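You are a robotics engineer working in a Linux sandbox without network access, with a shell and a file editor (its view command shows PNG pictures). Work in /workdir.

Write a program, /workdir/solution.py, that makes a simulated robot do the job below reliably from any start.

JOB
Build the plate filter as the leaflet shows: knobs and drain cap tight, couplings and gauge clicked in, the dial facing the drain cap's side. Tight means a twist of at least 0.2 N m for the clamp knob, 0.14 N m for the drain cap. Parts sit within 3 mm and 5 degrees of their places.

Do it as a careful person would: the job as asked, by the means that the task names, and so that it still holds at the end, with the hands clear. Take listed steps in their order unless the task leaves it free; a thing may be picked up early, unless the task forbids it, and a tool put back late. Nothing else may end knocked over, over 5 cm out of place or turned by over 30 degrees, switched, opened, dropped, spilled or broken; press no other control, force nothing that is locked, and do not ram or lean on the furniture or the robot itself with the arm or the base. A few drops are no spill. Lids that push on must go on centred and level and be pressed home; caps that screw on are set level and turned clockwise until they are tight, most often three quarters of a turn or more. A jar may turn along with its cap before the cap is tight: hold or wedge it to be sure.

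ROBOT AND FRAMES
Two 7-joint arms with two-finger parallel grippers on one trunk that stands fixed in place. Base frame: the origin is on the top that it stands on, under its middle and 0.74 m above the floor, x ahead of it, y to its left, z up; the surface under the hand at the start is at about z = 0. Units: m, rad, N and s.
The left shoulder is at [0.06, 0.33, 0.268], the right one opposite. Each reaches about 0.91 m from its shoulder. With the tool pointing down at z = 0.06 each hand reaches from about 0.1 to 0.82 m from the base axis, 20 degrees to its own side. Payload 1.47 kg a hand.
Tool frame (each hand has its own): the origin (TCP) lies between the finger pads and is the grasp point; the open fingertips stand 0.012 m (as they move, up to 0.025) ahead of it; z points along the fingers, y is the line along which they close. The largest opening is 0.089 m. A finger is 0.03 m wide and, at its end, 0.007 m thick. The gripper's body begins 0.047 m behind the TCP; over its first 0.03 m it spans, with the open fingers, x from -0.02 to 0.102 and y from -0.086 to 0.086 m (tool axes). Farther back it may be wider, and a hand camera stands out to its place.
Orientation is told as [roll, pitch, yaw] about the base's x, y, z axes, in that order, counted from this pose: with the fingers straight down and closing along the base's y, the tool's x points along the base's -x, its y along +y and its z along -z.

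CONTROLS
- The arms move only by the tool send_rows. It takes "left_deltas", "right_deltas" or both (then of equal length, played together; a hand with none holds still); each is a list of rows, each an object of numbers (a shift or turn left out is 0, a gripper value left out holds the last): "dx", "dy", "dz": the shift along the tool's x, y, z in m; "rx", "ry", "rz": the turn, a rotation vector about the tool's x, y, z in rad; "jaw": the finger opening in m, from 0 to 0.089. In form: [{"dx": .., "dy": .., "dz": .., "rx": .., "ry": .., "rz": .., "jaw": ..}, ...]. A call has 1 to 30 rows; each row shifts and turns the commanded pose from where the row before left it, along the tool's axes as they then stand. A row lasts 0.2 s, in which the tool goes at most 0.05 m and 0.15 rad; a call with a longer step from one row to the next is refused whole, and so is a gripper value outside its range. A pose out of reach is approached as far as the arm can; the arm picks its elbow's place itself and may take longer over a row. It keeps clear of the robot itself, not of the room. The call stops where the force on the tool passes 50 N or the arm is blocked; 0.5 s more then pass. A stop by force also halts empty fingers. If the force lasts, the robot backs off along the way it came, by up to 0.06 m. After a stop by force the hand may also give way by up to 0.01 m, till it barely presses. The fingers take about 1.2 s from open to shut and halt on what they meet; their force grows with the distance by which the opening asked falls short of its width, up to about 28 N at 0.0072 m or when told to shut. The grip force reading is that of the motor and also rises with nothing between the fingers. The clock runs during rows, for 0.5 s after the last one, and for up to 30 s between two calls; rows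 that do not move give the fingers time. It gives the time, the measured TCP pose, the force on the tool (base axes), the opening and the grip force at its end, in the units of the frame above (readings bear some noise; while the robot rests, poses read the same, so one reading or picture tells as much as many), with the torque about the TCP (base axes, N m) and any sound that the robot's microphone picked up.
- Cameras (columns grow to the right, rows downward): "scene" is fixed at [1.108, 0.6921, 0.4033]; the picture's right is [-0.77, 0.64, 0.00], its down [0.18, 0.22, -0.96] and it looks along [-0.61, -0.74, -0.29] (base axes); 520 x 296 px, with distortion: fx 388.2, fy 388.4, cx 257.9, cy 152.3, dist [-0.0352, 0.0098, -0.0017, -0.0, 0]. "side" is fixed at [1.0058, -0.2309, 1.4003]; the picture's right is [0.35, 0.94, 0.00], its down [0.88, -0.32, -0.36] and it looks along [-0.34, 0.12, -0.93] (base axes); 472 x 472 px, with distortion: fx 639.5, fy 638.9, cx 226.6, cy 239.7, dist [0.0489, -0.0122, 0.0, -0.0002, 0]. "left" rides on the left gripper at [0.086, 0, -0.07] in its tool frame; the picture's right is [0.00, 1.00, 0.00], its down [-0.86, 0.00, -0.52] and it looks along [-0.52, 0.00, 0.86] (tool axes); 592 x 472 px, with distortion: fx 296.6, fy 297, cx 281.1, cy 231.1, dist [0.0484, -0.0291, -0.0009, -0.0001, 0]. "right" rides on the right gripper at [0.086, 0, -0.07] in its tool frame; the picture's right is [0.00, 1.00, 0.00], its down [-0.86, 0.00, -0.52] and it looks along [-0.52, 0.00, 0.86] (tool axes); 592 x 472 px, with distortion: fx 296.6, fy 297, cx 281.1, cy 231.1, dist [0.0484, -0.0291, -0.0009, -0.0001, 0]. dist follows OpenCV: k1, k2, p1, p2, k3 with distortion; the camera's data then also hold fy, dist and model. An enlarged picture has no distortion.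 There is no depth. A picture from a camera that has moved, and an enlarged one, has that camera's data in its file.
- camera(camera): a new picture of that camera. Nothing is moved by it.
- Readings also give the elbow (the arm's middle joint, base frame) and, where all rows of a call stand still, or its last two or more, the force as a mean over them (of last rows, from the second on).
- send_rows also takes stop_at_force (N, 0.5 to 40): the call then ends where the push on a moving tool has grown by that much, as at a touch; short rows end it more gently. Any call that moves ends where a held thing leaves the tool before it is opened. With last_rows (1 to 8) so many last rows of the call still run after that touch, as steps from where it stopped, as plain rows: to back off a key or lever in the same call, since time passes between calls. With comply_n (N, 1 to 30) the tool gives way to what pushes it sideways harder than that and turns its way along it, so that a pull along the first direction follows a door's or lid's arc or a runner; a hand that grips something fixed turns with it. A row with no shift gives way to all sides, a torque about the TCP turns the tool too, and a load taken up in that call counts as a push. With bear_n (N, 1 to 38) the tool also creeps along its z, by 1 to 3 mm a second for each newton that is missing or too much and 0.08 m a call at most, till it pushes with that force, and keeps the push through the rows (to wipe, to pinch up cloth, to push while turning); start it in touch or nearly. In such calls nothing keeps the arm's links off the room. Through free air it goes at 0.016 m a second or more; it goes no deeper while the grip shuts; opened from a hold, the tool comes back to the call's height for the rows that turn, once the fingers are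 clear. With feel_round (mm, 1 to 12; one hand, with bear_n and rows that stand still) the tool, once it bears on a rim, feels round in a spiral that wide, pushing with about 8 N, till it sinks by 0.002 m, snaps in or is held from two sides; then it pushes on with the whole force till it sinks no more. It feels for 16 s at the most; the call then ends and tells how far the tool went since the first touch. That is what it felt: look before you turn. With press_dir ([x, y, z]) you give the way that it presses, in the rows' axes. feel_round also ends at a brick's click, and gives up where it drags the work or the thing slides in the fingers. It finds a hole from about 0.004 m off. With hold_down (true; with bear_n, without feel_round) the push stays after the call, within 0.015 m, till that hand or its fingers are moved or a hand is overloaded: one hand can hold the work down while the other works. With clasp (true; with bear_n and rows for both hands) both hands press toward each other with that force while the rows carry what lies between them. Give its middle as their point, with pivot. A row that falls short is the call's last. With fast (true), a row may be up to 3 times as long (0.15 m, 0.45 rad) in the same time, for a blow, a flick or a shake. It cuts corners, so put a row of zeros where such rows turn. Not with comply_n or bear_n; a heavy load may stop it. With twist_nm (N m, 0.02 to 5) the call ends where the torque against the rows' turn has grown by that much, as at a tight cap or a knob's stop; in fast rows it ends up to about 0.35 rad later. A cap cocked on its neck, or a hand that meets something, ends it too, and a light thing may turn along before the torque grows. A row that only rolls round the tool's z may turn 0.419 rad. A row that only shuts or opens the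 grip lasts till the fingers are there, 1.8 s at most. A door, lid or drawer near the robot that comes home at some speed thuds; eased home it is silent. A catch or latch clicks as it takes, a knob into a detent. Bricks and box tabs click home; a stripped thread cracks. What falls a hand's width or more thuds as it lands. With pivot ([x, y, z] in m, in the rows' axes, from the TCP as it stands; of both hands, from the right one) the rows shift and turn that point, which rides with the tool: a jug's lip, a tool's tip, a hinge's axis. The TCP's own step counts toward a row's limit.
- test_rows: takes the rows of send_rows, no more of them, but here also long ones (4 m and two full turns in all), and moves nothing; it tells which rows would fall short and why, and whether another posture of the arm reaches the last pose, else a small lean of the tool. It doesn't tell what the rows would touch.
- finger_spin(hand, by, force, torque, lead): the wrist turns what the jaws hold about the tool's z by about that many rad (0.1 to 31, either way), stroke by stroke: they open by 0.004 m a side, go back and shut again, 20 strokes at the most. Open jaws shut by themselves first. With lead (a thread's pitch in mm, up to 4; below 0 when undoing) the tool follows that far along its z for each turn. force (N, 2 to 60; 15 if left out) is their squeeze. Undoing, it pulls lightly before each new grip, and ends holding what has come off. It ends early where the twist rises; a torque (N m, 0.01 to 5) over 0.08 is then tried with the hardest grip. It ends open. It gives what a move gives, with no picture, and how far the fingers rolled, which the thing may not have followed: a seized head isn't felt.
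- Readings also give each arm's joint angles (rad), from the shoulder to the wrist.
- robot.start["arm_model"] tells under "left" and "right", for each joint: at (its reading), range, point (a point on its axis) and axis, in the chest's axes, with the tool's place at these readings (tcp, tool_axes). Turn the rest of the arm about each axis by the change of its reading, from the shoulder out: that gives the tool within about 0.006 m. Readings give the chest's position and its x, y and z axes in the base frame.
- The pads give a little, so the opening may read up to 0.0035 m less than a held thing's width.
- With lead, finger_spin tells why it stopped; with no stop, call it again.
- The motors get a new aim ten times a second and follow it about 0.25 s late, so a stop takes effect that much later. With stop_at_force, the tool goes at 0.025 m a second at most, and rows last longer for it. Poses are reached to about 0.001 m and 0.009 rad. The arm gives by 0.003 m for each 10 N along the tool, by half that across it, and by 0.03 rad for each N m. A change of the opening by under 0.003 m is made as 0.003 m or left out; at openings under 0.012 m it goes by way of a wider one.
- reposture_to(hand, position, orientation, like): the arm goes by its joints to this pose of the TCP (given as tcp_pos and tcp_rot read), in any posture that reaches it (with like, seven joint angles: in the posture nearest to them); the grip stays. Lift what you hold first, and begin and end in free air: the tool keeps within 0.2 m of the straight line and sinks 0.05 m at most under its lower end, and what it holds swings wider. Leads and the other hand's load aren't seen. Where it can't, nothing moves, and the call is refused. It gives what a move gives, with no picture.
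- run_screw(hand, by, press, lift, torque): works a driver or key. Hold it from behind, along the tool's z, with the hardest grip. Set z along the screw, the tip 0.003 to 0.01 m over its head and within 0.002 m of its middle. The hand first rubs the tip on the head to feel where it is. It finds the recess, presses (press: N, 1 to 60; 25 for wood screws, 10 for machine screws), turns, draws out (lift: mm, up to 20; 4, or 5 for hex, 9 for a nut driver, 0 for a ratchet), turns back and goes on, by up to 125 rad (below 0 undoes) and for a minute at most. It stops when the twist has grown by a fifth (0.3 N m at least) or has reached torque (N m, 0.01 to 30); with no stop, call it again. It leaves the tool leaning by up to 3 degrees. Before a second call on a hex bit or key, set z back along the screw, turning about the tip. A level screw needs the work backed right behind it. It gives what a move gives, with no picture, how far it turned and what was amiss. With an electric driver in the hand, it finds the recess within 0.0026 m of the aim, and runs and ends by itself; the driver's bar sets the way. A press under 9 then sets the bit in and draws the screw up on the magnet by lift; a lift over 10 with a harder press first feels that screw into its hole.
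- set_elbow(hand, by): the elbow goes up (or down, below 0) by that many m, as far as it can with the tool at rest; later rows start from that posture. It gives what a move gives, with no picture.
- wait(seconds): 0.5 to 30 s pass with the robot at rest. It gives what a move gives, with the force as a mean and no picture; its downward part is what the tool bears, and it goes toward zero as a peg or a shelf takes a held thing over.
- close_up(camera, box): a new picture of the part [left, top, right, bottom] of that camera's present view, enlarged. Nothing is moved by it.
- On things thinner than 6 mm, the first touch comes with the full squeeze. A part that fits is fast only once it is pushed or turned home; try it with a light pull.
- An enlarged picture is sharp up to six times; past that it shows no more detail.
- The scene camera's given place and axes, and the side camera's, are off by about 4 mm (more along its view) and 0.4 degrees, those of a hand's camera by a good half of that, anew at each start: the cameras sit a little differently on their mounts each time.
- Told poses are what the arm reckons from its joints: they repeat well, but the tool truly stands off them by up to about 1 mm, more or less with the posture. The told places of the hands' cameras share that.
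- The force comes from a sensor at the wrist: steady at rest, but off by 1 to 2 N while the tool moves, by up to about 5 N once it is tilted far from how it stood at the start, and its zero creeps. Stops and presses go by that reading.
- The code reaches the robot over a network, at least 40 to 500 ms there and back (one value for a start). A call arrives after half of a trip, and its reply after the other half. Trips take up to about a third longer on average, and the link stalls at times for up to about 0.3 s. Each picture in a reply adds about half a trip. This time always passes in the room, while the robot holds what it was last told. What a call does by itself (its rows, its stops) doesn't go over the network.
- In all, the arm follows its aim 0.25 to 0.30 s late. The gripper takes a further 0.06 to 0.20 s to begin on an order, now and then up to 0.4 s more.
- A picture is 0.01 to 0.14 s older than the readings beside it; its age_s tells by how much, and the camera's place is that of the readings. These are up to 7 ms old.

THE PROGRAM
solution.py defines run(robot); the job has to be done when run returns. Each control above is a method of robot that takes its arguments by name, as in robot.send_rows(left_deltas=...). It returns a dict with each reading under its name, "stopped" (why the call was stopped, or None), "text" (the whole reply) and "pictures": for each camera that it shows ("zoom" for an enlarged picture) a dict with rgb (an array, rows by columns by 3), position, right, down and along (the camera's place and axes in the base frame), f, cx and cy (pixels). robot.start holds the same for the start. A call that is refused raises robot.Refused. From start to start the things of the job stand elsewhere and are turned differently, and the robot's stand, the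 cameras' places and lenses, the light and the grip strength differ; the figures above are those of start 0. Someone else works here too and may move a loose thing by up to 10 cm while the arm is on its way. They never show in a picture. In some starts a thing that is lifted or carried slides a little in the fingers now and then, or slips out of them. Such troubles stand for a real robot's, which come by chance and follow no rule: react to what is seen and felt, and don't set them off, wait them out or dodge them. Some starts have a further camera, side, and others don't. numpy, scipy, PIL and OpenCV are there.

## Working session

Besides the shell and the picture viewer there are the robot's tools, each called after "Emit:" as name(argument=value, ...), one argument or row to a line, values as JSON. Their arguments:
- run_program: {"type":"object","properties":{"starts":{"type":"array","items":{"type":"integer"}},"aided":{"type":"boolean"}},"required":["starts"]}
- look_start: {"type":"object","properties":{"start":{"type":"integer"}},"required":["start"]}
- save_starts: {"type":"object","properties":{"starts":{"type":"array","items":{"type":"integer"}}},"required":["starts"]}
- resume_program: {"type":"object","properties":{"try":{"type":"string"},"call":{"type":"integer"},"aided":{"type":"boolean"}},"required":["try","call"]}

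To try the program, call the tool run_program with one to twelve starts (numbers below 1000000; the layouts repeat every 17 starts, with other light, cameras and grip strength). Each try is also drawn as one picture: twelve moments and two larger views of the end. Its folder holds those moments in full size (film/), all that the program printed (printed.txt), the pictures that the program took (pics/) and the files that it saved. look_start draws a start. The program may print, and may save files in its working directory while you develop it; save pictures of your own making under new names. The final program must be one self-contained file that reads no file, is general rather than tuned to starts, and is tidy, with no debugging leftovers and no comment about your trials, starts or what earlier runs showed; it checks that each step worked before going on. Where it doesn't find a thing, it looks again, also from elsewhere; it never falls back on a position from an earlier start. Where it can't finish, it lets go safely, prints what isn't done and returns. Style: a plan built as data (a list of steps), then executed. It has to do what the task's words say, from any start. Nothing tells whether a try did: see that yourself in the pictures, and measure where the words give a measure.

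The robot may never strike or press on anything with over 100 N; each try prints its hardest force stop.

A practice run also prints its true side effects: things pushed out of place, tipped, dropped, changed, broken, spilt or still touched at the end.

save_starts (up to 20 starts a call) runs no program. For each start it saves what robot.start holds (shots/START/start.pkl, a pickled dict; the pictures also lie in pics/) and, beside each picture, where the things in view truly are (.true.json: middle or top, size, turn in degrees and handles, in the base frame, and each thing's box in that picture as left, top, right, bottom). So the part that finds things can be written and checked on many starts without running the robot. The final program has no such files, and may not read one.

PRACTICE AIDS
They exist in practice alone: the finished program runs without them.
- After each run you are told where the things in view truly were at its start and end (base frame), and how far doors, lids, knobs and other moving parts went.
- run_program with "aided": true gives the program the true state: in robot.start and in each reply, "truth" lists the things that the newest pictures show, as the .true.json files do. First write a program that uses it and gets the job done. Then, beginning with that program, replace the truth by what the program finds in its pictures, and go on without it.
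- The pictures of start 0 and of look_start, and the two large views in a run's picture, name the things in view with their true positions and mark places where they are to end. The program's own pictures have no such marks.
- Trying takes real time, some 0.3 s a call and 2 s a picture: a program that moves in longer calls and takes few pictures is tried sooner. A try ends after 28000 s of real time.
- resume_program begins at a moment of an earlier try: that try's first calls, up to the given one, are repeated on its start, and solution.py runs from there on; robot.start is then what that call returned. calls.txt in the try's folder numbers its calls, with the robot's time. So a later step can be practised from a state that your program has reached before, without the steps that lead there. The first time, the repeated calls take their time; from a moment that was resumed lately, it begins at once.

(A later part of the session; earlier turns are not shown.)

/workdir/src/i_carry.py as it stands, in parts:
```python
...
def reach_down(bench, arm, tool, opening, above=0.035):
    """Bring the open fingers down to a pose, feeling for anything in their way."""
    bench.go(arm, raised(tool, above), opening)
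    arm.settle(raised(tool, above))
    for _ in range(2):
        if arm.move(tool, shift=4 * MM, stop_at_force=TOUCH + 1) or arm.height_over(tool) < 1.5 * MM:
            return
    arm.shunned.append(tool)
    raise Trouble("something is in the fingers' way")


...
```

```bash
cd /workdir; sed -n '56,58p;149,347p' runs/027_start0/dbg.txt | grep -v "send1  \|send[56] {'stop" | sed 's/np.float64//; s/stopped in row//; s/the torque grew by the amount asked/TORQUE/; s/stop_at_force/saf/' | cut -c1-200 | awk 'NR<=4 || NR>14' | head -130
```

```text
 259   320  188 === STEP 8 layer 4: fine pad in its plate
 259   320  189 ROUTE fine pad (645.4 149.0 15.3|t2.2 y2.4) pick l(644.5 149.0 40.3|y-1.289 l0.001,-0.038) c0.11 r0.9 o61 put l(499.4 -80.0 115.3|y1.044 l-0.000,-0.000) c0.50 r-1.9 o53 g0.00 cpu0.4
 263   327  194 TROUBLE Trouble('the left hand did not get to where it was sent')
 507   692  717 sight knob 0.71 (499.7 -38.3 123.8|t0.2 y50.5) d [-0.1 -0.  -0.2] nv 1
 600   833  924 send10 {'twist_nm': (0.36)} r(500.1 -122.0 163.2|y-0.588 l-0.003,-0.001) r1.05 q3 0.1 F[0.2 0.4 0.7] T-0.04 w27.5 
 610   849  947 send10 {'twist_nm': (0.35)} r(499.9 -38.1 163.2|y0.245 l-0.000,-0.000) r0.38 q3 0.2 F[0.6 0.  0.5] T-0.04 w27.5 
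 620   864  970 send10 {'twist_nm': (0.35)} r(499.6 -122.0 162.9|y0.006 l-0.003,-0.002) r0.46 q3 0.1 F[0.4 0.8 0.3] T-0.05 w27.5 
 630   879  990 send10 {'twist_nm': (0.35)} r(499.4 -37.9 162.8|y-0.208 l-0.002,0.000) r0.81 q3 0.1 F[0.4 0.3 0.4] T-0.03 w27.5 
 640   892 1010 send10 {'twist_nm': (0.36)} r(499.7 -121.7 163.1|y-0.459 l0.001,0.002) r0.90 q3 0.0 F[-2.4  1.9  0.8] T0.01 w27.5 
 647   904 1026 send10 {'twist_nm': (0.37)} r(499.6 -37.5 162.2|y-0.659 l0.001,0.005) r1.24 q3 -0.0 F[-2.4  2.   0.7] T0.01 w27.5 
 657   919 1047 send10 {'twist_nm': (0.36)} r(499.4 -122.1 163.0|y0.133 l-0.001,0.004) r0.31 q3 0.0 F[-1.2  2.1  0.4] T-0.02 w27.5 
 666   932 1067 send10 {'twist_nm': (0.37)} r(499.3 -38.1 161.7|y-0.065 l-0.000,-0.000) r0.64 q3 -0.1 F[-2.   1.7  0.6] T0.0 w27.5 
 676   947 1089 send10 {'twist_nm': (0.38)} r(499.9 -122.1 162.7|y-0.309 l0.001,0.002) r0.74 q3 -0.1 F[0.7 0.5 0.5] T-0.05 w27.5 
 686   962 1112 send10 {'twist_nm': (0.35)} r(500.0 -38.0 161.5|y-0.512 l-0.004,0.002) r1.07 q3 -0.1 F[0.3 0.2 0.7] T0.12 w27.5 
 696   978 1141 send10 {'twist_nm': (0.35)} r(499.5 -121.8 163.1|y-0.510 l0.004,-0.002) r0.93 q3 -0.2 F[1.2 1.3 0.5] T-0.18 w27.5 [' 9 (right hand): TORQUE']
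 705   992 1162 send10 {'twist_nm': (0.32999999999999996)} r(499.9 -38.2 162.4|y1.163 l-0.001,-0.002) r-0.57 q3 0.0 F[0.8 0.7 0.8] T-0.33 w26.5 [' 4 (right hand): TORQUE']
 715  1004 1181 send10 {'twist_nm': (0.45)} r(499.5 -122.9 161.6|y1.037 l0.004,0.003) r-0.60 q3 -0.0 F[0.  0.6 0.6] T-0.28 w26.5 [' 5 (right hand): TORQUE']
 720  1008 1187 sight knob 0.69 (499.4 -122.4 120.8|t0.4 y-105.4) d [-0.5 -0.2 -0.3] nv 1
 725  1013 1191 sight knob 0.74 (499.4 -38.3 120.8|t0.4 y-97.8) d [-0.5 -0.1  0. ] nv 1
 725  1013 1191 === STEP 15 drain cap on the drain
 725  1013 1191 ROUTE drain cap (590.0 287.6 9.1|t3.8 y2.9) pick l(588.1 288.2 38.2|y-1.529 l-0.019,-0.064) c0.09 r1.3 o41 put l(565.8 -80.3 61.2|y-0.001 l-0.000,-0.000) c0.48 r-0.7 o33 g0.00 cpu0.2
 727  1017 1194 TROUBLE Trouble('the right hand did not get to where it was sent')
 727  1017 1194 ROUTE drain cap (590.0 287.6 9.1|t3.8 y2.9) pick l(588.1 288.2 38.2|y-1.529 l-0.019,-0.064) c0.09 r1.3 o41 put l(565.8 -80.3 61.2|y-0.001 l-0.000,-0.000) c0.48 r-0.7 o33 g0.00 cpu0.3
 734  1026 1203 examine drain cap 0.54 (589.1 288.3 8.1|t3.5 y6.6) d [-0.1  0.1 -1. ] nv 2
 734  1026 1203 examine drain cap 0.50 (588.3 288.5 7.5|t5.0 y-2.7) d [-0.3  0.1 -0.4] nv 2
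 734  1026 1203 ROUTE drain cap (589.1 288.3 8.1|t3.5 y6.6) pick l(590.0 286.8 37.3|y0.436 l0.053,0.029) c0.09 r-0.7 o41 put l(565.8 -80.3 61.2|y-0.001 l-0.000,-0.000) c0.48 r-0.7 o33 g0.00 cpu0.2
 740  1035 1210 send9 {'saf': 4.5} l(590.3 287.3 36.7|y0.439 l0.047,0.032) r-0.56 q3 -0.0 F[ 0.3  1.7 -0.8] T0.04 w40.8 
 745  1042 1224 check_load 0.54 (566.7 -80.1 55.0|t0.6 y74.7) d [-0.7 -0.3 -0.8] rot [-0.1 -0.3 -0. ]
 745  1042 1224 check_load 0.54 (565.4 -80.1 54.3|t6.2 y74.8) d [-1.  -0.2 -1.5] rot [-0.2  6.5  0.1]
 745  1042 1224 check_load 0.55 (566.9 -80.2 55.2|t1.5 y74.6) d [-4.6 -0.3 -1. ] rot [-0.6 10.4 -0.3]
 745  1042 1224 check_load 0.58 (564.7 -80.1 54.4|t11.0 y74.5) d [ 3.1 -0.3 -2. ] rot [-0.  -0.2  0.1]
 745  1042 1224 check_load 0.54 (565.9 -80.1 54.9|t7.7 y74.7) d [-4.2 -0.3 -0.9] rot [-0.2  8.   0.1]
 745  1042 1224 check_load 0.42 (568.8 -80.1 56.7|t0.3 y74.8) d [-6.5 -0.3  0.5] rot [ 0.2 12.  -0. ]
 745  1042 1224 check_load 0.56 (565.1 -80.1 54.8|t11.4 y74.3) d [-0.5 -0.3 -1.7] rot [ 0.   0.2 -0.1]
 745  1042 1224 check_load 0.56 (565.6 -80.1 54.1|t1.7 y74.7) d [ 2.5 -0.3 -1.7] rot [ 0.2  2.  -0.1]
 745  1042 1224 check_load 0.56 (566.4 -80.1 54.7|t1.3 y74.6) d [-1.1 -0.2 -1.4] rot [-0.5 10.6 -0.2]
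 745  1042 1224 check_load 0.40 (562.0 -79.9 54.0|t7.8 y74.5) d [ 3.8 -0.1 -2.4] rot [ 0.  -3.4 -0. ]
 746  1042 1225 check_base 0.70 (500.2 -80.6 7.6|t0.0 y-0.1) d [ 0.3 -0.3 -0.4] rot [ 0.   0.  -0.1]
 750  1047 1232 send8 {'saf': 3.5} l(567.0 -80.5 66.7|y-0.000 l-0.005,0.012) r-0.74 q3 0.2 F[ 0.2  1.5 -1. ] T0.03 w25.1 [' 8 (left hand): FORCE']
 752  1049 1238 send3 {'saf': 3.5} l(568.0 -80.6 68.3|y0.009 l0.002,0.009) r-0.76 q3 0.2 F[-0.4  1.8 -0.5] T0.02 w25.1 [' 3 (left hand): FORCE']
 754  1051 1243 send4 {'saf': 3.5} l(567.3 -80.1 67.2|y-0.000 l-0.007,0.012) r-0.74 q3 0.2 F[ 0.   1.8 -0.3] T0.02 w25.1 [' 3 (left hand): FORCE']
 756  1053 1247 send3 {'saf': 3.5} l(567.0 -80.5 67.3|y-0.000 l0.002,0.007) r-0.75 q3 0.2 F[ 0.1  1.5 -0.6] T0.02 w25.1 [' 3 (left hand): FORCE']
 758  1055 1252 send3 {'saf': 3.5} l(567.6 -80.6 67.4|y0.009 l-0.005,0.014) r-0.75 q3 0.2 F[ 0.   1.7 -0.8] T0.02 w25.1 [' 3 (left hand): FORCE']
 760  1057 1257 send3 {'saf': 3.5} l(567.4 -80.0 67.2|y-0.000 l0.002,0.009) r-0.75 q3 0.2 F[ 0.1  1.3 -0.4] T0.02 w25.1 [' 3 (left hand): FORCE']
 762  1059 1262 send3 {'saf': 3.5} l(567.9 -80.5 68.1|y0.009 l-0.004,0.002) r-0.76 q3 0.2 F[-0.3  1.8 -0.7] T0.03 w25.1 [' 3 (left hand): FORCE']
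 764  1061 1267 send3 {'saf': 3.5} l(568.0 -80.1 67.7|y0.001 l-0.005,0.016) r-0.74 q3 0.2 F[ 0.1  1.8 -0.5] T0.02 w25.1 [' 3 (left hand): FORCE']
 766  1064 1272 send3 {'saf': 3.5} l(566.5 -80.6 61.4|y0.006 l0.002,0.012) r-0.75 q3 0.2 F[-0.4  2.7  0.3] T0.04 w25.1 
 771  1067 1276 sight drain cap 0.66 (565.5 -81.1 31.6|t0.2 y68.6) d [ 0.3 -0.3 -0.4] nv 1
 771  1067 1276 === STEP 16 drain cap tight
 777  1079 1289 check_base 0.68 (499.1 -79.3 7.5|t0.0 y-0.4) d [-1.   1.3 -0.5] rot [ 0.  -0.  -0.3]
 782  1086 1295 send8 {'saf': 4.5} r(569.5 -77.2 62.4|y0.594 l-0.118,0.175) r0.10 q3 0.5 F[0.2 0.5 0.6] T-0.01 w32.1 
 784  1091 1314 send12 {'twist_nm': (0.27)} r(570.7 -83.4 62.6|y-0.603 l0.124,0.171) r1.03 q3 0.4 F[ 0.6 -2.6  3.1] T0.02 w25.1 
 788  1100 1335 send12 {'twist_nm': (0.23)} r(570.4 -82.8 61.1|y-0.608 l0.112,0.175) r1.04 q3 0.4 F[ 2.  -1.9  2.1] T0.03 w25.9 
 792  1110 1353 send12 {'twist_nm': (0.24000000000000002)} r(570.1 -83.1 61.1|y-0.608 l0.119,0.172) r1.03 q3 0.4 F[ 1.3 -2.1  2.5] T0.03 w25.9 
 796  1119 1374 send12 {'twist_nm': (0.25)} r(570.8 -83.3 61.0|y-0.610 l0.115,0.173) r1.04 q3 0.4 F[6.2 2.  0.4] T0.01 w25.1 
 800  1128 1394 send12 {'twist_nm': (0.27)} r(570.1 -82.9 61.8|y-0.611 l0.123,0.176) r1.03 q3 0.4 F[-0.6 -0.6  3.1] T0.03 w25.7 
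 804  1138 1412 send12 {'twist_nm': (0.26)} r(570.5 -83.0 61.8|y-0.615 l0.115,0.175) r1.04 q3 0.4 F[-0.5 -0.8  3.2] T0.04 w25.9 
 808  1147 1434 send12 {'twist_nm': (0.24000000000000002)} r(569.8 -83.0 59.7|y-0.600 l0.127,0.165) r1.03 q3 0.4 F[-0.5 -1.3  0.3] T0.04 w25.1 
 812  1156 1452 send12 {'twist_nm': (0.27)} r(570.6 -83.4 59.9|y-0.604 l0.128,0.173) r1.03 q3 0.4 F[ 0.1 -2.1  2.7] T0.0 w25.7 
 816  1166 1470 send12 {'twist_nm': (0.26)} r(570.5 -83.2 59.4|y-0.604 l0.123,0.169) r1.03 q3 0.4 F[-2.7 -1.9  4.2] T0.05 w25.9 
 820  1176 1490 send12 {'twist_nm': (0.25)} r(570.5 -83.3 59.3|y-0.613 l0.120,0.164) r1.03 q3 0.4 F[ 2.6 -1.4  0.3] T0.03 w25.7 
 824  1185 1511 send12 {'twist_nm': (0.29000000000000004)} r(572.3 -79.8 60.8|y0.004 l-0.007,0.209) r0.56 q3 0.4 F[0.3 0.2 1.3] T-0.13 w25.1 [' 7 (right hand): TORQUE']
 828  1191 1525 send12 {'twist_nm': (0.28)} r(570.5 -77.3 60.4|y0.525 l-0.102,0.181) r0.14 q3 0.5 F[-0.6 -1.   1.1] T-0.14 w25.1 [' 3 (right hand): TORQUE']
 834  1197 1532 sight drain cap 0.57 (565.9 -79.8 31.3|t1.8 y69.9) d [ 1.   0.1 -0.3] nv 1
 834  1197 1532 === STEP 17 red coupling in its port
 834  1197 1535 ROUTE red coupling (662.5 -28.4 19.9|t91.0 y-236.3) pick r(644.1 -0.1 39.0|y2.160 l-0.460,-0.287) c0.61 r-1.3 o35 put r(568.0 -161.2 69.7|y1.738 l1.033,0.175) c0.58 r-2.3 o27 g0.00 cpu
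 840  1206 1543 examine red coupling 0.60 (659.2 -29.7 19.1|t90.8 y-236.2) d [-3.2 -1.3 -0.7] nv 2
 840  1206 1543 examine red coupling 0.59 (659.3 -29.7 19.1|t90.8 y-236.5) d [-0.1 -0.   0.2] nv 2
 840  1206 1545 ROUTE red coupling (659.2 -29.7 19.1|t90.8 y-236.2) pick r(640.9 -1.4 38.4|y2.161 l-0.456,-0.284) c0.55 r-1.0 o35 put r(568.0 -161.2 69.7|y1.738 l1.033,0.175) c0.58 r-2.3 o27 g0.00 cpu
 846  1215 1551 send9 {'saf': 4.5} r(640.2 -0.7 38.7|y2.160 l-0.456,-0.284) r-1.06 q3 0.4 F[0.2 0.1 0.7] T-0.05 w34.8 
 851  1223 1565 check_load 0.60 (563.3 -139.8 52.8|t0.4 y-80.3) d [-0.3  0.6  0.7] rot [-0.3  0.2 -0.1]
 851  1223 1566 check_load 0.58 (562.9 -139.4 52.3|t0.7 y-80.5) d [-0.5  0.9  0.2] rot [ 0.1  0.7 -0.3]
 851  1223 1566 check_load 0.52 (563.1 -135.4 55.9|t9.7 y-79.7) d [ 0.  -0.8 -0.8] rot [-1.7 -1.3  0.5]
 851  1223 1566 check_load 0.48 (564.5 -147.2 47.5|t11.4 y-80.4) d [-0.3  0.2 -1.2] rot [-0.   0.4 -0.2]
 851  1223 1566 check_load 0.64 (562.7 -138.1 52.5|t1.9 y-80.5) d [-0.3 -0.4 -3.1] rot [ 1.5  1.  -0.4]
 851  1223 1566 check_load 0.50 (562.6 -135.2 58.8|t10.0 y-80.2) d [ 0.3 -2.6 -1.5] rot [-1.5 -0.1 -0.1]
 851  1223 1566 check_load 0.60 (563.2 -140.3 51.8|t1.4 y-80.4) d [-0.6  1.6  0. ] rot [ 9.9  2.2 -0.3]
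 851  1223 1566 check_load 0.47 (563.1 -140.2 47.9|t2.7 y-80.4) d [-0.6  1.2 -0.8] rot [ 2.5  0.9 -0.3]
 851  1223 1566 check_load 0.41 (562.5 -135.7 53.7|t9.8 y-80.2) d [-0.6  0.8  0.4] rot [-1.7 -0.2 -0. ]
 851  1223 1566 check_load 0.37 (565.2 -148.6 46.0|t12.7 y-80.0) d [-0.3  1.2  0.6] rot [-1.2 -0.6  0.2]
 852  1223 1568 check_base 0.65 (499.5 -79.7 7.2|t0.0 y-0.1) d [ 0.4 -0.4 -0.8] rot [-0.  -0.   0.3]
 856  1228 1579 send8 {'saf': 3.5} r(569.4 -162.4 75.1|y1.747 l1.036,0.165) r-1.80 q3 1.2 F[ 1.   1.  -0.2] T0.07 w19.7 [' 6 (right hand): FORCE']
 882  1253 1647 check_load 0.56 (563.7 -142.3 50.7|t0.8 y-79.5) d [-0.2  0.6 -0.2] rot [ 0.9 -0.7  0.4]
 882  1253 1647 check_load 0.61 (563.5 -141.0 49.3|t1.7 y-79.4) d [-0.4  1.5 -1.6] rot [ 1.9 -0.7  0.5]
 882  1253 1647 check_load 0.47 (562.6 -136.5 54.3|t14.7 y-79.5) d [ 0.  -0.7 -1.7] rot [ 3.4 -0.2  0.4]
 882  1253 1647 check_load 0.51 (566.0 -152.0 46.6|t13.9 y-79.1) d [ 0.4 -1.1 -0.9] rot [-2.  -1.9  0.8]
 882  1253 1647 check_load 0.61 (563.8 -141.8 50.1|t1.0 y-79.2) d [ 0.1 -0.9 -4.2] rot [ 0.7 -1.2  0.7]
 882  1253 1647 check_load 0.48 (563.0 -138.4 57.6|t10.1 y-79.3) d [ 0.3 -3.  -1.5] rot [-1.  -1.4  0.5]
 882  1253 1647 check_load 0.59 (564.1 -144.1 50.1|t2.8 y-79.5) d [-0.3  0.8 -0.3] rot [9.  0.5 0.5]
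 882  1253 1647 check_load 0.48 (563.6 -143.2 46.7|t4.1 y-80.0) d [-0.1  0.5 -0.7] rot [ 4.1  0.9 -0.1]
 882  1253 1647 check_load 0.44 (563.4 -139.8 50.8|t9.6 y-79.5) d [ 0.1 -0.2 -1.3] rot [-1.6 -1.1  0.3]
 882  1253 1647 check_load 0.43 (565.6 -150.9 44.4|t12.4 y-79.4) d [-0.1  1.4  0.5] rot [-0.6 -1.2  0.5]
 883  1253 1650 check_base 0.64 (499.4 -79.7 7.3|t0.0 y-0.1) d [-0.1 -0.  -0.7] rot [-0. -0.  0.]
 887  1258 1661 send8 {'saf': 3.5} r(569.5 -162.9 75.4|y1.733 l0.994,0.178) r-1.76 q3 1.2 F[ 0.9  0.9 -0.6] T0.1 w19.7 [' 6 (right hand): FORCE']
 905  1277 1706 send4 {'saf': 3.5} r(569.3 -162.3 75.4|y1.734 l0.998,0.178) r-1.76 q3 1.2 F[ 1.4  0.9 -0.6] T0.04 w19.7 [' 3 (right hand): FORCE']
 909  1281 1716 send4 {'saf': 3.5} r(569.8 -164.1 75.6|y1.725 l1.007,0.176) r-1.76 q3 1.2 F[-1.8 -0.9  0. ] T0.1 w19.7 [' 3 (right hand): FORCE']
 913  1284 1724 check_load 0.61 (565.5 -141.1 50.6|t1.0 y-80.0) d [-0.  -0.2 -0.4] rot [ 0.8 -0.1  0.1]
 914  1284 1725 check_base 0.65 (499.9 -79.8 7.3|t0.0 y-0.1) d [ 0.5 -0.1 -0.7] rot [-0. -0.  0.]
 918  1288 1735 send8 {'saf': 3.5} r(569.3 -162.1 76.9|y1.727 l0.987,0.172) r-1.75 q3 1.2 F[-0.2 -0.4  0.1] T0.06 w19.7 [' 5 (right hand): FORCE']
 943  1313 1798 TROUBLE Trouble('the red coupling would not go down into place')
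```

```bash
cd /workdir; ls; wc -l src/*.py
```

```text
__pycache__
build.py
col.py
dev.py
dims.py
dims2.py
ex.py
fx.py
mont.py
pics
runs
shots
solution.py
src
start0
t1.py
trace.py.txt
tri.py
tt.py
v
xl.py
   83 src/a_geometry.py
  262 src/b_shapes.py
  157 src/c_fit.py
  237 src/d_search.py
  204 src/e_arm.py
  142 src/f_clutter.py
  234 src/g_bench.py
  112 src/h_routes.py
  208 src/i_carry.py
  164 src/j_fasten.py
   83 src/k_plan.py
 1886 total
```

```bash
cd /workdir; cat src/a_geometry.py src/b_shapes.py
```

```text
import itertools
from dataclasses import dataclass
from functools import cached_property

import cv2
import numpy as np
from scipy.spatial import KDTree
from scipy.spatial.transform import Rotation

MM = 0.001
X, Y, Z = np.eye(3)


# ---------------------------------------------------------------- geometry

def unit(v):
    return v / np.maximum(np.linalg.norm(v, axis=-1, keepdims=True), 1e-12)


def turn(rotvec):
    return Rotation.from_rotvec(rotvec).as_matrix()


def rotvec_of(R):
    return Rotation.from_matrix(R).as_rotvec()


def frame(R=np.eye(3), p=(0, 0, 0)):
    T = np.eye(4)
    T[:3, :3], T[:3, 3] = R, p
    return T


def shifted(T, by):
    return frame(T[:3, :3], T[:3, 3] + by)


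def raised(T, by):
    return shifted(T, Z * by)


def spun(T, angle):
    """A pose turned about its own z."""
    return T @ frame(turn(Z * angle))


def inverse(T):
    return frame(T[:3, :3].T, -T[:3, :3].T @ T[:3, 3])


def apply(T, points):
    return np.asarray(points) @ T[:3, :3].T + T[:3, 3]


def heading(angle):
    return np.array([np.cos(angle), np.sin(angle), 0.0])


def wrapped(angle):
    return (angle + np.pi) % (2 * np.pi) - np.pi


def angle_between(a, b):
    return float(np.arccos(np.clip(unit(a) @ unit(b), -1, 1)))


def swing(a, b):
    """The shortest rotation that takes direction a to direction b."""
    return turn(unit(np.cross(a, b)) * angle_between(a, b))


def axes_from(z, y):
    """Right-handed axes with this z, and a y as near as can be to the one given."""
    x = unit(np.cross(y, z))
    return np.column_stack([x, np.cross(unit(z), x), unit(z)])


def flat_distance(a, b):
    return float(np.hypot(a[0] - b[0], a[1] - b[1]))


def spread(count, whole=2 * np.pi):
    return np.arange(count) * whole / count


# ---------------------------------------------------------------- shapes of the kit

def circle(radius, centre=(0, 0), lobes=0, depth=0.0):
    a = np.linspace(0, 2 * np.pi, int(np.clip(radius * 3.3, 20, 72)), endpoint=False)
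    r = radius + depth * np.cos(lobes * a)
    return np.column_stack([r * np.cos(a), r * np.sin(a)]) + centre


def lozenge(waist, end, span, count=96):
    """Outline round a middle circle and two end circles that lie on the y axis."""
    points = np.vstack([circle(waist), circle(end, (0, span)), circle(end, (0, -span))])
    hull = points[cv2.convexHull(points.astype(np.float32), returnPoints=False)[:, 0]]
    hull = np.vstack([hull, hull[:1]])
    run = np.concatenate([[0], np.cumsum(np.linalg.norm(np.diff(hull, axis=0), axis=1))])
    at = np.linspace(0, run[-1], count, endpoint=False)
    return np.column_stack([np.interp(at, run, hull[:, k]) for k in (0, 1)])


def rectangle(x0, x1, y0, y1, per_side=14):
    corners = np.array([(x0, y0), (x1, y0), (x1, y1), (x0, y1), (x0, y0)], float)
    return np.vstack([np.linspace(a, b, per_side, endpoint=False) for a, b in itertools.pairwise(corners)])


class Shape:
    """A thing as solids and visible edges. It is described in mm, z up as built, and kept in m."""

    def __init__(self, middle):
        self.middle = Z * middle * MM
        self.cones, self.prisms, self.bores = [], [], []
        self.points, self.tangents, self.skin = np.empty((0, 3)), np.empty((0, 3)), np.empty((0, 3))

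    def edge(self, outline, height, place=np.eye(4)):
        points = apply(place, np.column_stack([outline, np.full(len(outline), height)]) * MM)
        self.points = np.vstack([self.points, points])
        self.tangents = np.vstack([self.tangents, unit(np.roll(points, -1, 0) - np.roll(points, 1, 0))])
        return self

    def cone(self, r0, h0, r1, h1, place=np.eye(4), outlined=True):
        self.cones.append((place, r0 * MM, h0 * MM, r1 * MM, h1 * MM, outlined))
        for t in np.linspace(0, 1, 2 + int((h1 - h0) / 5)):
            ring = circle(r0 + t * (r1 - r0))[::2]
            ring = np.column_stack([ring, np.full(len(ring), h0 + t * (h1 - h0))])
            self.skin = np.vstack([self.skin, apply(place, ring * MM)])
        return self

    def bore(self, radius, height, centre=(0, 0)):
        """A hole's edge at the bottom of its chamfer."""
        self.bores.append((np.array(centre) * MM, radius * MM, height * MM))
        return self.edge(circle(radius, centre), height)

    def prism(self, outline, h0, h1):
        side = np.roll(outline, -1, 0) - outline
        normals = unit(np.column_stack([side[:, 1], -side[:, 0]]))
        normals *= np.sign(np.sum(normals * (outline - outline.mean(0)), axis=1))[:, None]
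        normals = np.unique(normals[::3].round(5), axis=0)
        self.prisms.append((normals, np.max(outline @ normals.T, axis=0) * MM, h0 * MM, h1 * MM))
        for h in (h0, h1):
            self.skin = np.vstack([self.skin, np.column_stack([outline, np.full(len(outline), h)]) * MM])
        return self

    @cached_property
    def reach(self):
        """The radius of a ball round the middle that holds it all."""
        return np.linalg.norm(self.skin - self.middle, axis=1).max()

    def distance(self, points):
        """Signed distance from the solids, short rather than long near their corners."""
        d = np.full(points.shape[:-1], np.inf)
        for place, r0, h0, r1, h1, _ in self.cones:
            q = (points - place[:3, 3]) @ place[:3, :3]
            h = q[..., 2]
            side = np.hypot(q[..., 0], q[..., 1]) - (r0 + (r1 - r0) * np.clip((h - h0) / (h1 - h0), 0, 1))
            d = np.minimum(d, np.maximum(side, np.maximum(h0 - h, h - h1)))
        for normals, offsets, h0, h1 in self.prisms:
            h = points[..., 2]
            side = np.max(points[..., :2] @ normals.T - offsets, axis=-1)
            d = np.minimum(d, np.maximum(side, np.maximum(h0 - h, h - h1)))
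        return d

    def hides(self, points, eye, skip=0.5 * MM):
        steps = np.concatenate([skip * 1.7 ** np.arange(5), np.arange(7, 75, 4) * MM])
        rays = points[:, None] + unit(eye - points)[:, None] * steps[None, :, None]
        inside = self.distance(rays) < -0.12 * MM
        for centre, radius, height in self.bores:
            rise = rays[..., 2] - height
            inside &= (rise < 0) | (np.linalg.norm(rays[..., :2] - centre, axis=-1) > radius + rise)
        return np.any(inside, axis=1)

    def edges_from(self, eye):
        """All edge points with their tangents: the fixed edges, and the outlines of the round parts."""
        points, tangents = [self.points], [self.tangents]
        for place, r0, h0, r1, h1, outlined in self.cones:
            e = (eye - place[:3, 3]) @ place[:3, :3]
            slope = (r1 - r0) / (h1 - h0)
            cosine = (r0 + slope * (e[2] - h0)) / max(np.hypot(e[0], e[1]), 1e-9)
            if not outlined or abs(cosine) > 0.9:
                continue
            count = int(np.clip((h1 - h0) / (1.6 * MM), 2, 20))
            t = (np.arange(count)[:, None] + 0.5) / count
            for sign in (-1, 1):
                out = heading(np.arctan2(e[1], e[0]) + sign * np.arccos(cosine))
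                a, b = apply(place, [out * r0 + Z * h0, out * r1 + Z * h1])
                points.append(a + t * (b - a))
                tangents.append(np.tile(unit(b - a), (count, 1)))
        return np.vstack(points), np.vstack(tangents)


def at(x, y):
    return frame(p=(x * MM, y * MM, 0))


ROD_SPAN, ROD_TOP, PEDESTAL_TOP = 42, 125, 29.7
PORT_X, PORT_SPAN, PORT_TOP, NIPPLE_TOP, BASE_TOP = 66, 62, 36.5, 32.5, 21
LAYER, PLATE_FLOOR, HEAD_THICKNESS, HEAD_TOP, PLUG = 14, 8, 14, 30, 14.2
MAT = (-127, 198, -416, 420)
MAT_THICKNESS = 8
SIDEWAYS = frame(turn(Y * np.pi / 2), Z * 54 * MM)


def base_shape():
    """The base, from the mat's top midway between the rods; x points to the drain's side."""
    s = Shape(20)
    for outline, foot, top in ((rectangle(-37.6, 85.4, -83.5, 83.5), 0, BASE_TOP),
                               (rectangle(-27.8, 27.8, -55.8, 55.8), BASE_TOP, PEDESTAL_TOP)):
        s.prism(outline, foot, top - 0.8).edge(outline, top - 0.7)
    for side in (-1, 1):
        port, rod = at(PORT_X, side * PORT_SPAN), at(0, side * ROD_SPAN)
        s.cone(10.9, BASE_TOP, 10.9, PORT_TOP, port).edge(circle(10.9), PORT_TOP, port).edge(circle(10.9), BASE_TOP, port)
        s.bore(5.4, PORT_TOP - 1.5, (PORT_X, side * PORT_SPAN))
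        s.cone(3.8, PEDESTAL_TOP, 3.8, ROD_TOP - 1.2, rod).edge(circle(3), ROD_TOP, rod)
    nipple = at(PORT_X, 0)
    s.cone(8, BASE_TOP, 8, NIPPLE_TOP - 1, nipple)
    return s.edge(circle(6.75), NIPPLE_TOP, nipple).edge(circle(4), NIPPLE_TOP, nipple)


def mat_shape():
    """The mat with its cups, pad pedestals and plate rails, in the base's frame."""
    s = Shape(0).prism(rectangle(*MAT, per_side=150), -MAT_THICKNESS, 0)
    for x, y in ((-90, 150), (-90, 220), (-50, 310)):
        s.cone(10, 0, 10, 16, at(x, y))
    for x, y in ((65, 150), (65, 230), (145, 150), (145, 230), (145, 310)):
        s.cone(16, 0, 16, 8, at(x, y))
    for x, y, side in itertools.product((-65, 35, 135), (-335, -190), (-24, 24)):
        s.prism(rectangle(x - 26, x + 26, y + side - 2.5, y + side + 2.5, per_side=9), 0, 7)
    return s


def room_shape():
    """What the hands keep out of: the bench top, the higher bench at the left, the clutter at the back right."""
    s = Shape(0).prism(rectangle(-700, 245, -900, 700, per_side=3), -60, -MAT_THICKNESS)
    s.prism(rectangle(-700, 500, 505, 1200, per_side=60), -60, 175)
    s.prism(rectangle(-700, 500, 560, 1200, per_side=60), 175, 250)
    return s.prism(rectangle(-400, -145, -600, -290, per_side=24), -10, 70)


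def leaflet_shape():
    """The leaflet's board, upright on the middle of its lower edge, facing x."""
    s = Shape(150)
    for h in range(0, 297, 27):
        s.prism(rectangle(-12, 0, -210, 210, per_side=24), h, h + 27)
    s.prisms = [s.prisms[0][:2] + (0, 297 * MM)]
    return s


def flange(thickness, middle):
    outline = lozenge(27.9, 11.9, ROD_SPAN)
    s = Shape(middle).prism(outline, 0, thickness).edge(outline, thickness - 0.3).edge(outline, 0.3)
    for side in (-1, 1):
        s.edge(circle(4.7, (0, side * ROD_SPAN)), thickness)
    return s


def plate_shape():
    s = flange(PLATE_FLOOR, 5).cone(27.5, PLATE_FLOOR, 27.5, 10.5, outlined=False)
    return s.edge(circle(27.8), 10.8).edge(circle(25.2), 11)


def head_shape():
    s = flange(HEAD_THICKNESS, 10).cone(11, HEAD_THICKNESS, 11, HEAD_TOP)
    return s.edge(circle(11), HEAD_TOP).edge(circle(6.8), HEAD_TOP).bore(5.4, HEAD_TOP - 1.5)


def pad_shape():
    return Shape(3).cone(22.9, 0.7, 22.9, 5.3).edge(circle(22.9), 5.3).edge(circle(22.9), 0.7)


def knob_shape():
    s = Shape(20).cone(8.4, 0, 8.4, 19.5).cone(12.5, 19.5, 12.5, 29.5, outlined=False)
    s.edge(circle(8.4), 0).edge(circle(8.4), 3.5).edge(circle(12.4, lobes=6, depth=1.18), 30)
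    for height in (19.5, 28.5):
        star = circle(13.9, lobes=6, depth=1.18)
        s.edge(star, height)
        s.skin = np.vstack([s.skin, s.points[-len(star):]])
    return s


def cap_shape():
    return Shape(8.5).cone(13.3, 0, 13.3, 16).edge(circle(12.4), 16.8).edge(circle(13.3), 0).edge(circle(13.3), 16)


def plug(s):
    return s.cone(2.8, 0, 4.9, 2.7).cone(4.9, 2.7, 4.9, PLUG).edge(circle(2.8), 0)


def coupling_shape():
    s = plug(Shape(21.2)).cone(10, PLUG + 0.6, 10, 27.6).edge(circle(9.5), PLUG).edge(circle(9.5), 28.2)
    for height in (28.2, 35.1, 42.1):
        s.cone(5.1, height, 4.1, height + 7).edge(circle(5.1), height)
    return s.edge(circle(4.1), 49.1)


def gauge_shape():
    """The gauge, its dial facing x."""
    s = plug(Shape(45)).cone(7.8, PLUG, 7.8, 35).edge(circle(7.8), PLUG).cone(20, -7.6, 20, 7.6, SIDEWAYS)
    for side in (-1, 1):
        s.edge(circle(20), side * 7.6, SIDEWAYS).edge(circle(18.6), side * 9.1, SIDEWAYS)
    return s


BASE, MAT_SHAPE, ROOM, LEAFLET = base_shape(), mat_shape(), room_shape(), leaflet_shape()
LEAFLET_LEAN = frame(turn(-Y * np.radians(30)))


@dataclass(eq=False)
class Kind:
    name: str
    family: str
    shape: Shape
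    count: int
    colours: tuple        # what it may look like, in the light and in the shade
    cues: tuple           # sets of colours whose patches lead to it
    painted: tuple        # radius, foot and top (mm) of a stretch of the axis that has its colours
    blob: tuple           # least and greatest area (mm^2) of a patch that may be this kind


PLATE, PAD, COUPLING = plate_shape(), pad_shape(), coupling_shape()
LIGHT, DARK, AMBER = ("white", "steel"), ("grey", "black"), ("orange", "brown")
KINDS = {k.name: k for k in (
    Kind("feed plate", "plate", PLATE, 3, AMBER, (AMBER,), (22, 8, 9), (900, 9000)),
    Kind("drain plate", "plate", PLATE, 2, LIGHT, (LIGHT,), (22, 8, 9), (900, 9000)),
    Kind("coarse pad", "pad", PAD, 2, ("brown",), (("brown",),), (20, 5, 6), (500, 5000)),
    Kind("fine pad", "pad", PAD, 3, LIGHT, (("white",), LIGHT), (20, 5, 6), (500, 5000)),
    Kind("head", "head", head_shape(), 1, LIGHT + DARK, (LIGHT, LIGHT + DARK), (24, 13, 14), (900, 9000)),
    Kind("knob", "knob", knob_shape(), 2, DARK + ("steel",), (DARK + ("steel",), ("shade",)), (11, 20, 30), (40, 1900)),
    Kind("drain cap", "cap", cap_shape(), 1, ("yellow",), (("yellow",),), (11, 5, 16), (200, 1600)),
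    Kind("red coupling", "coupling", COUPLING, 1, ("red",), (("red",),), (8.5, 16, 26), (70, 900)),
    Kind("blue coupling", "coupling", COUPLING, 1, ("blue",), (("blue",),), (8.5, 16, 26), (70, 900)),
    Kind("gauge", "gauge", gauge_shape(), 1, ("yellow",), (("yellow",),), (5, 15, 30), (80, 900)),
)}


@dataclass(eq=False)
class Part:
    kind: Kind
    pose: np.ndarray
    score: float = 0.0

    @property
    def middle(self):
        return apply(self.pose, self.kind.shape.middle)
```

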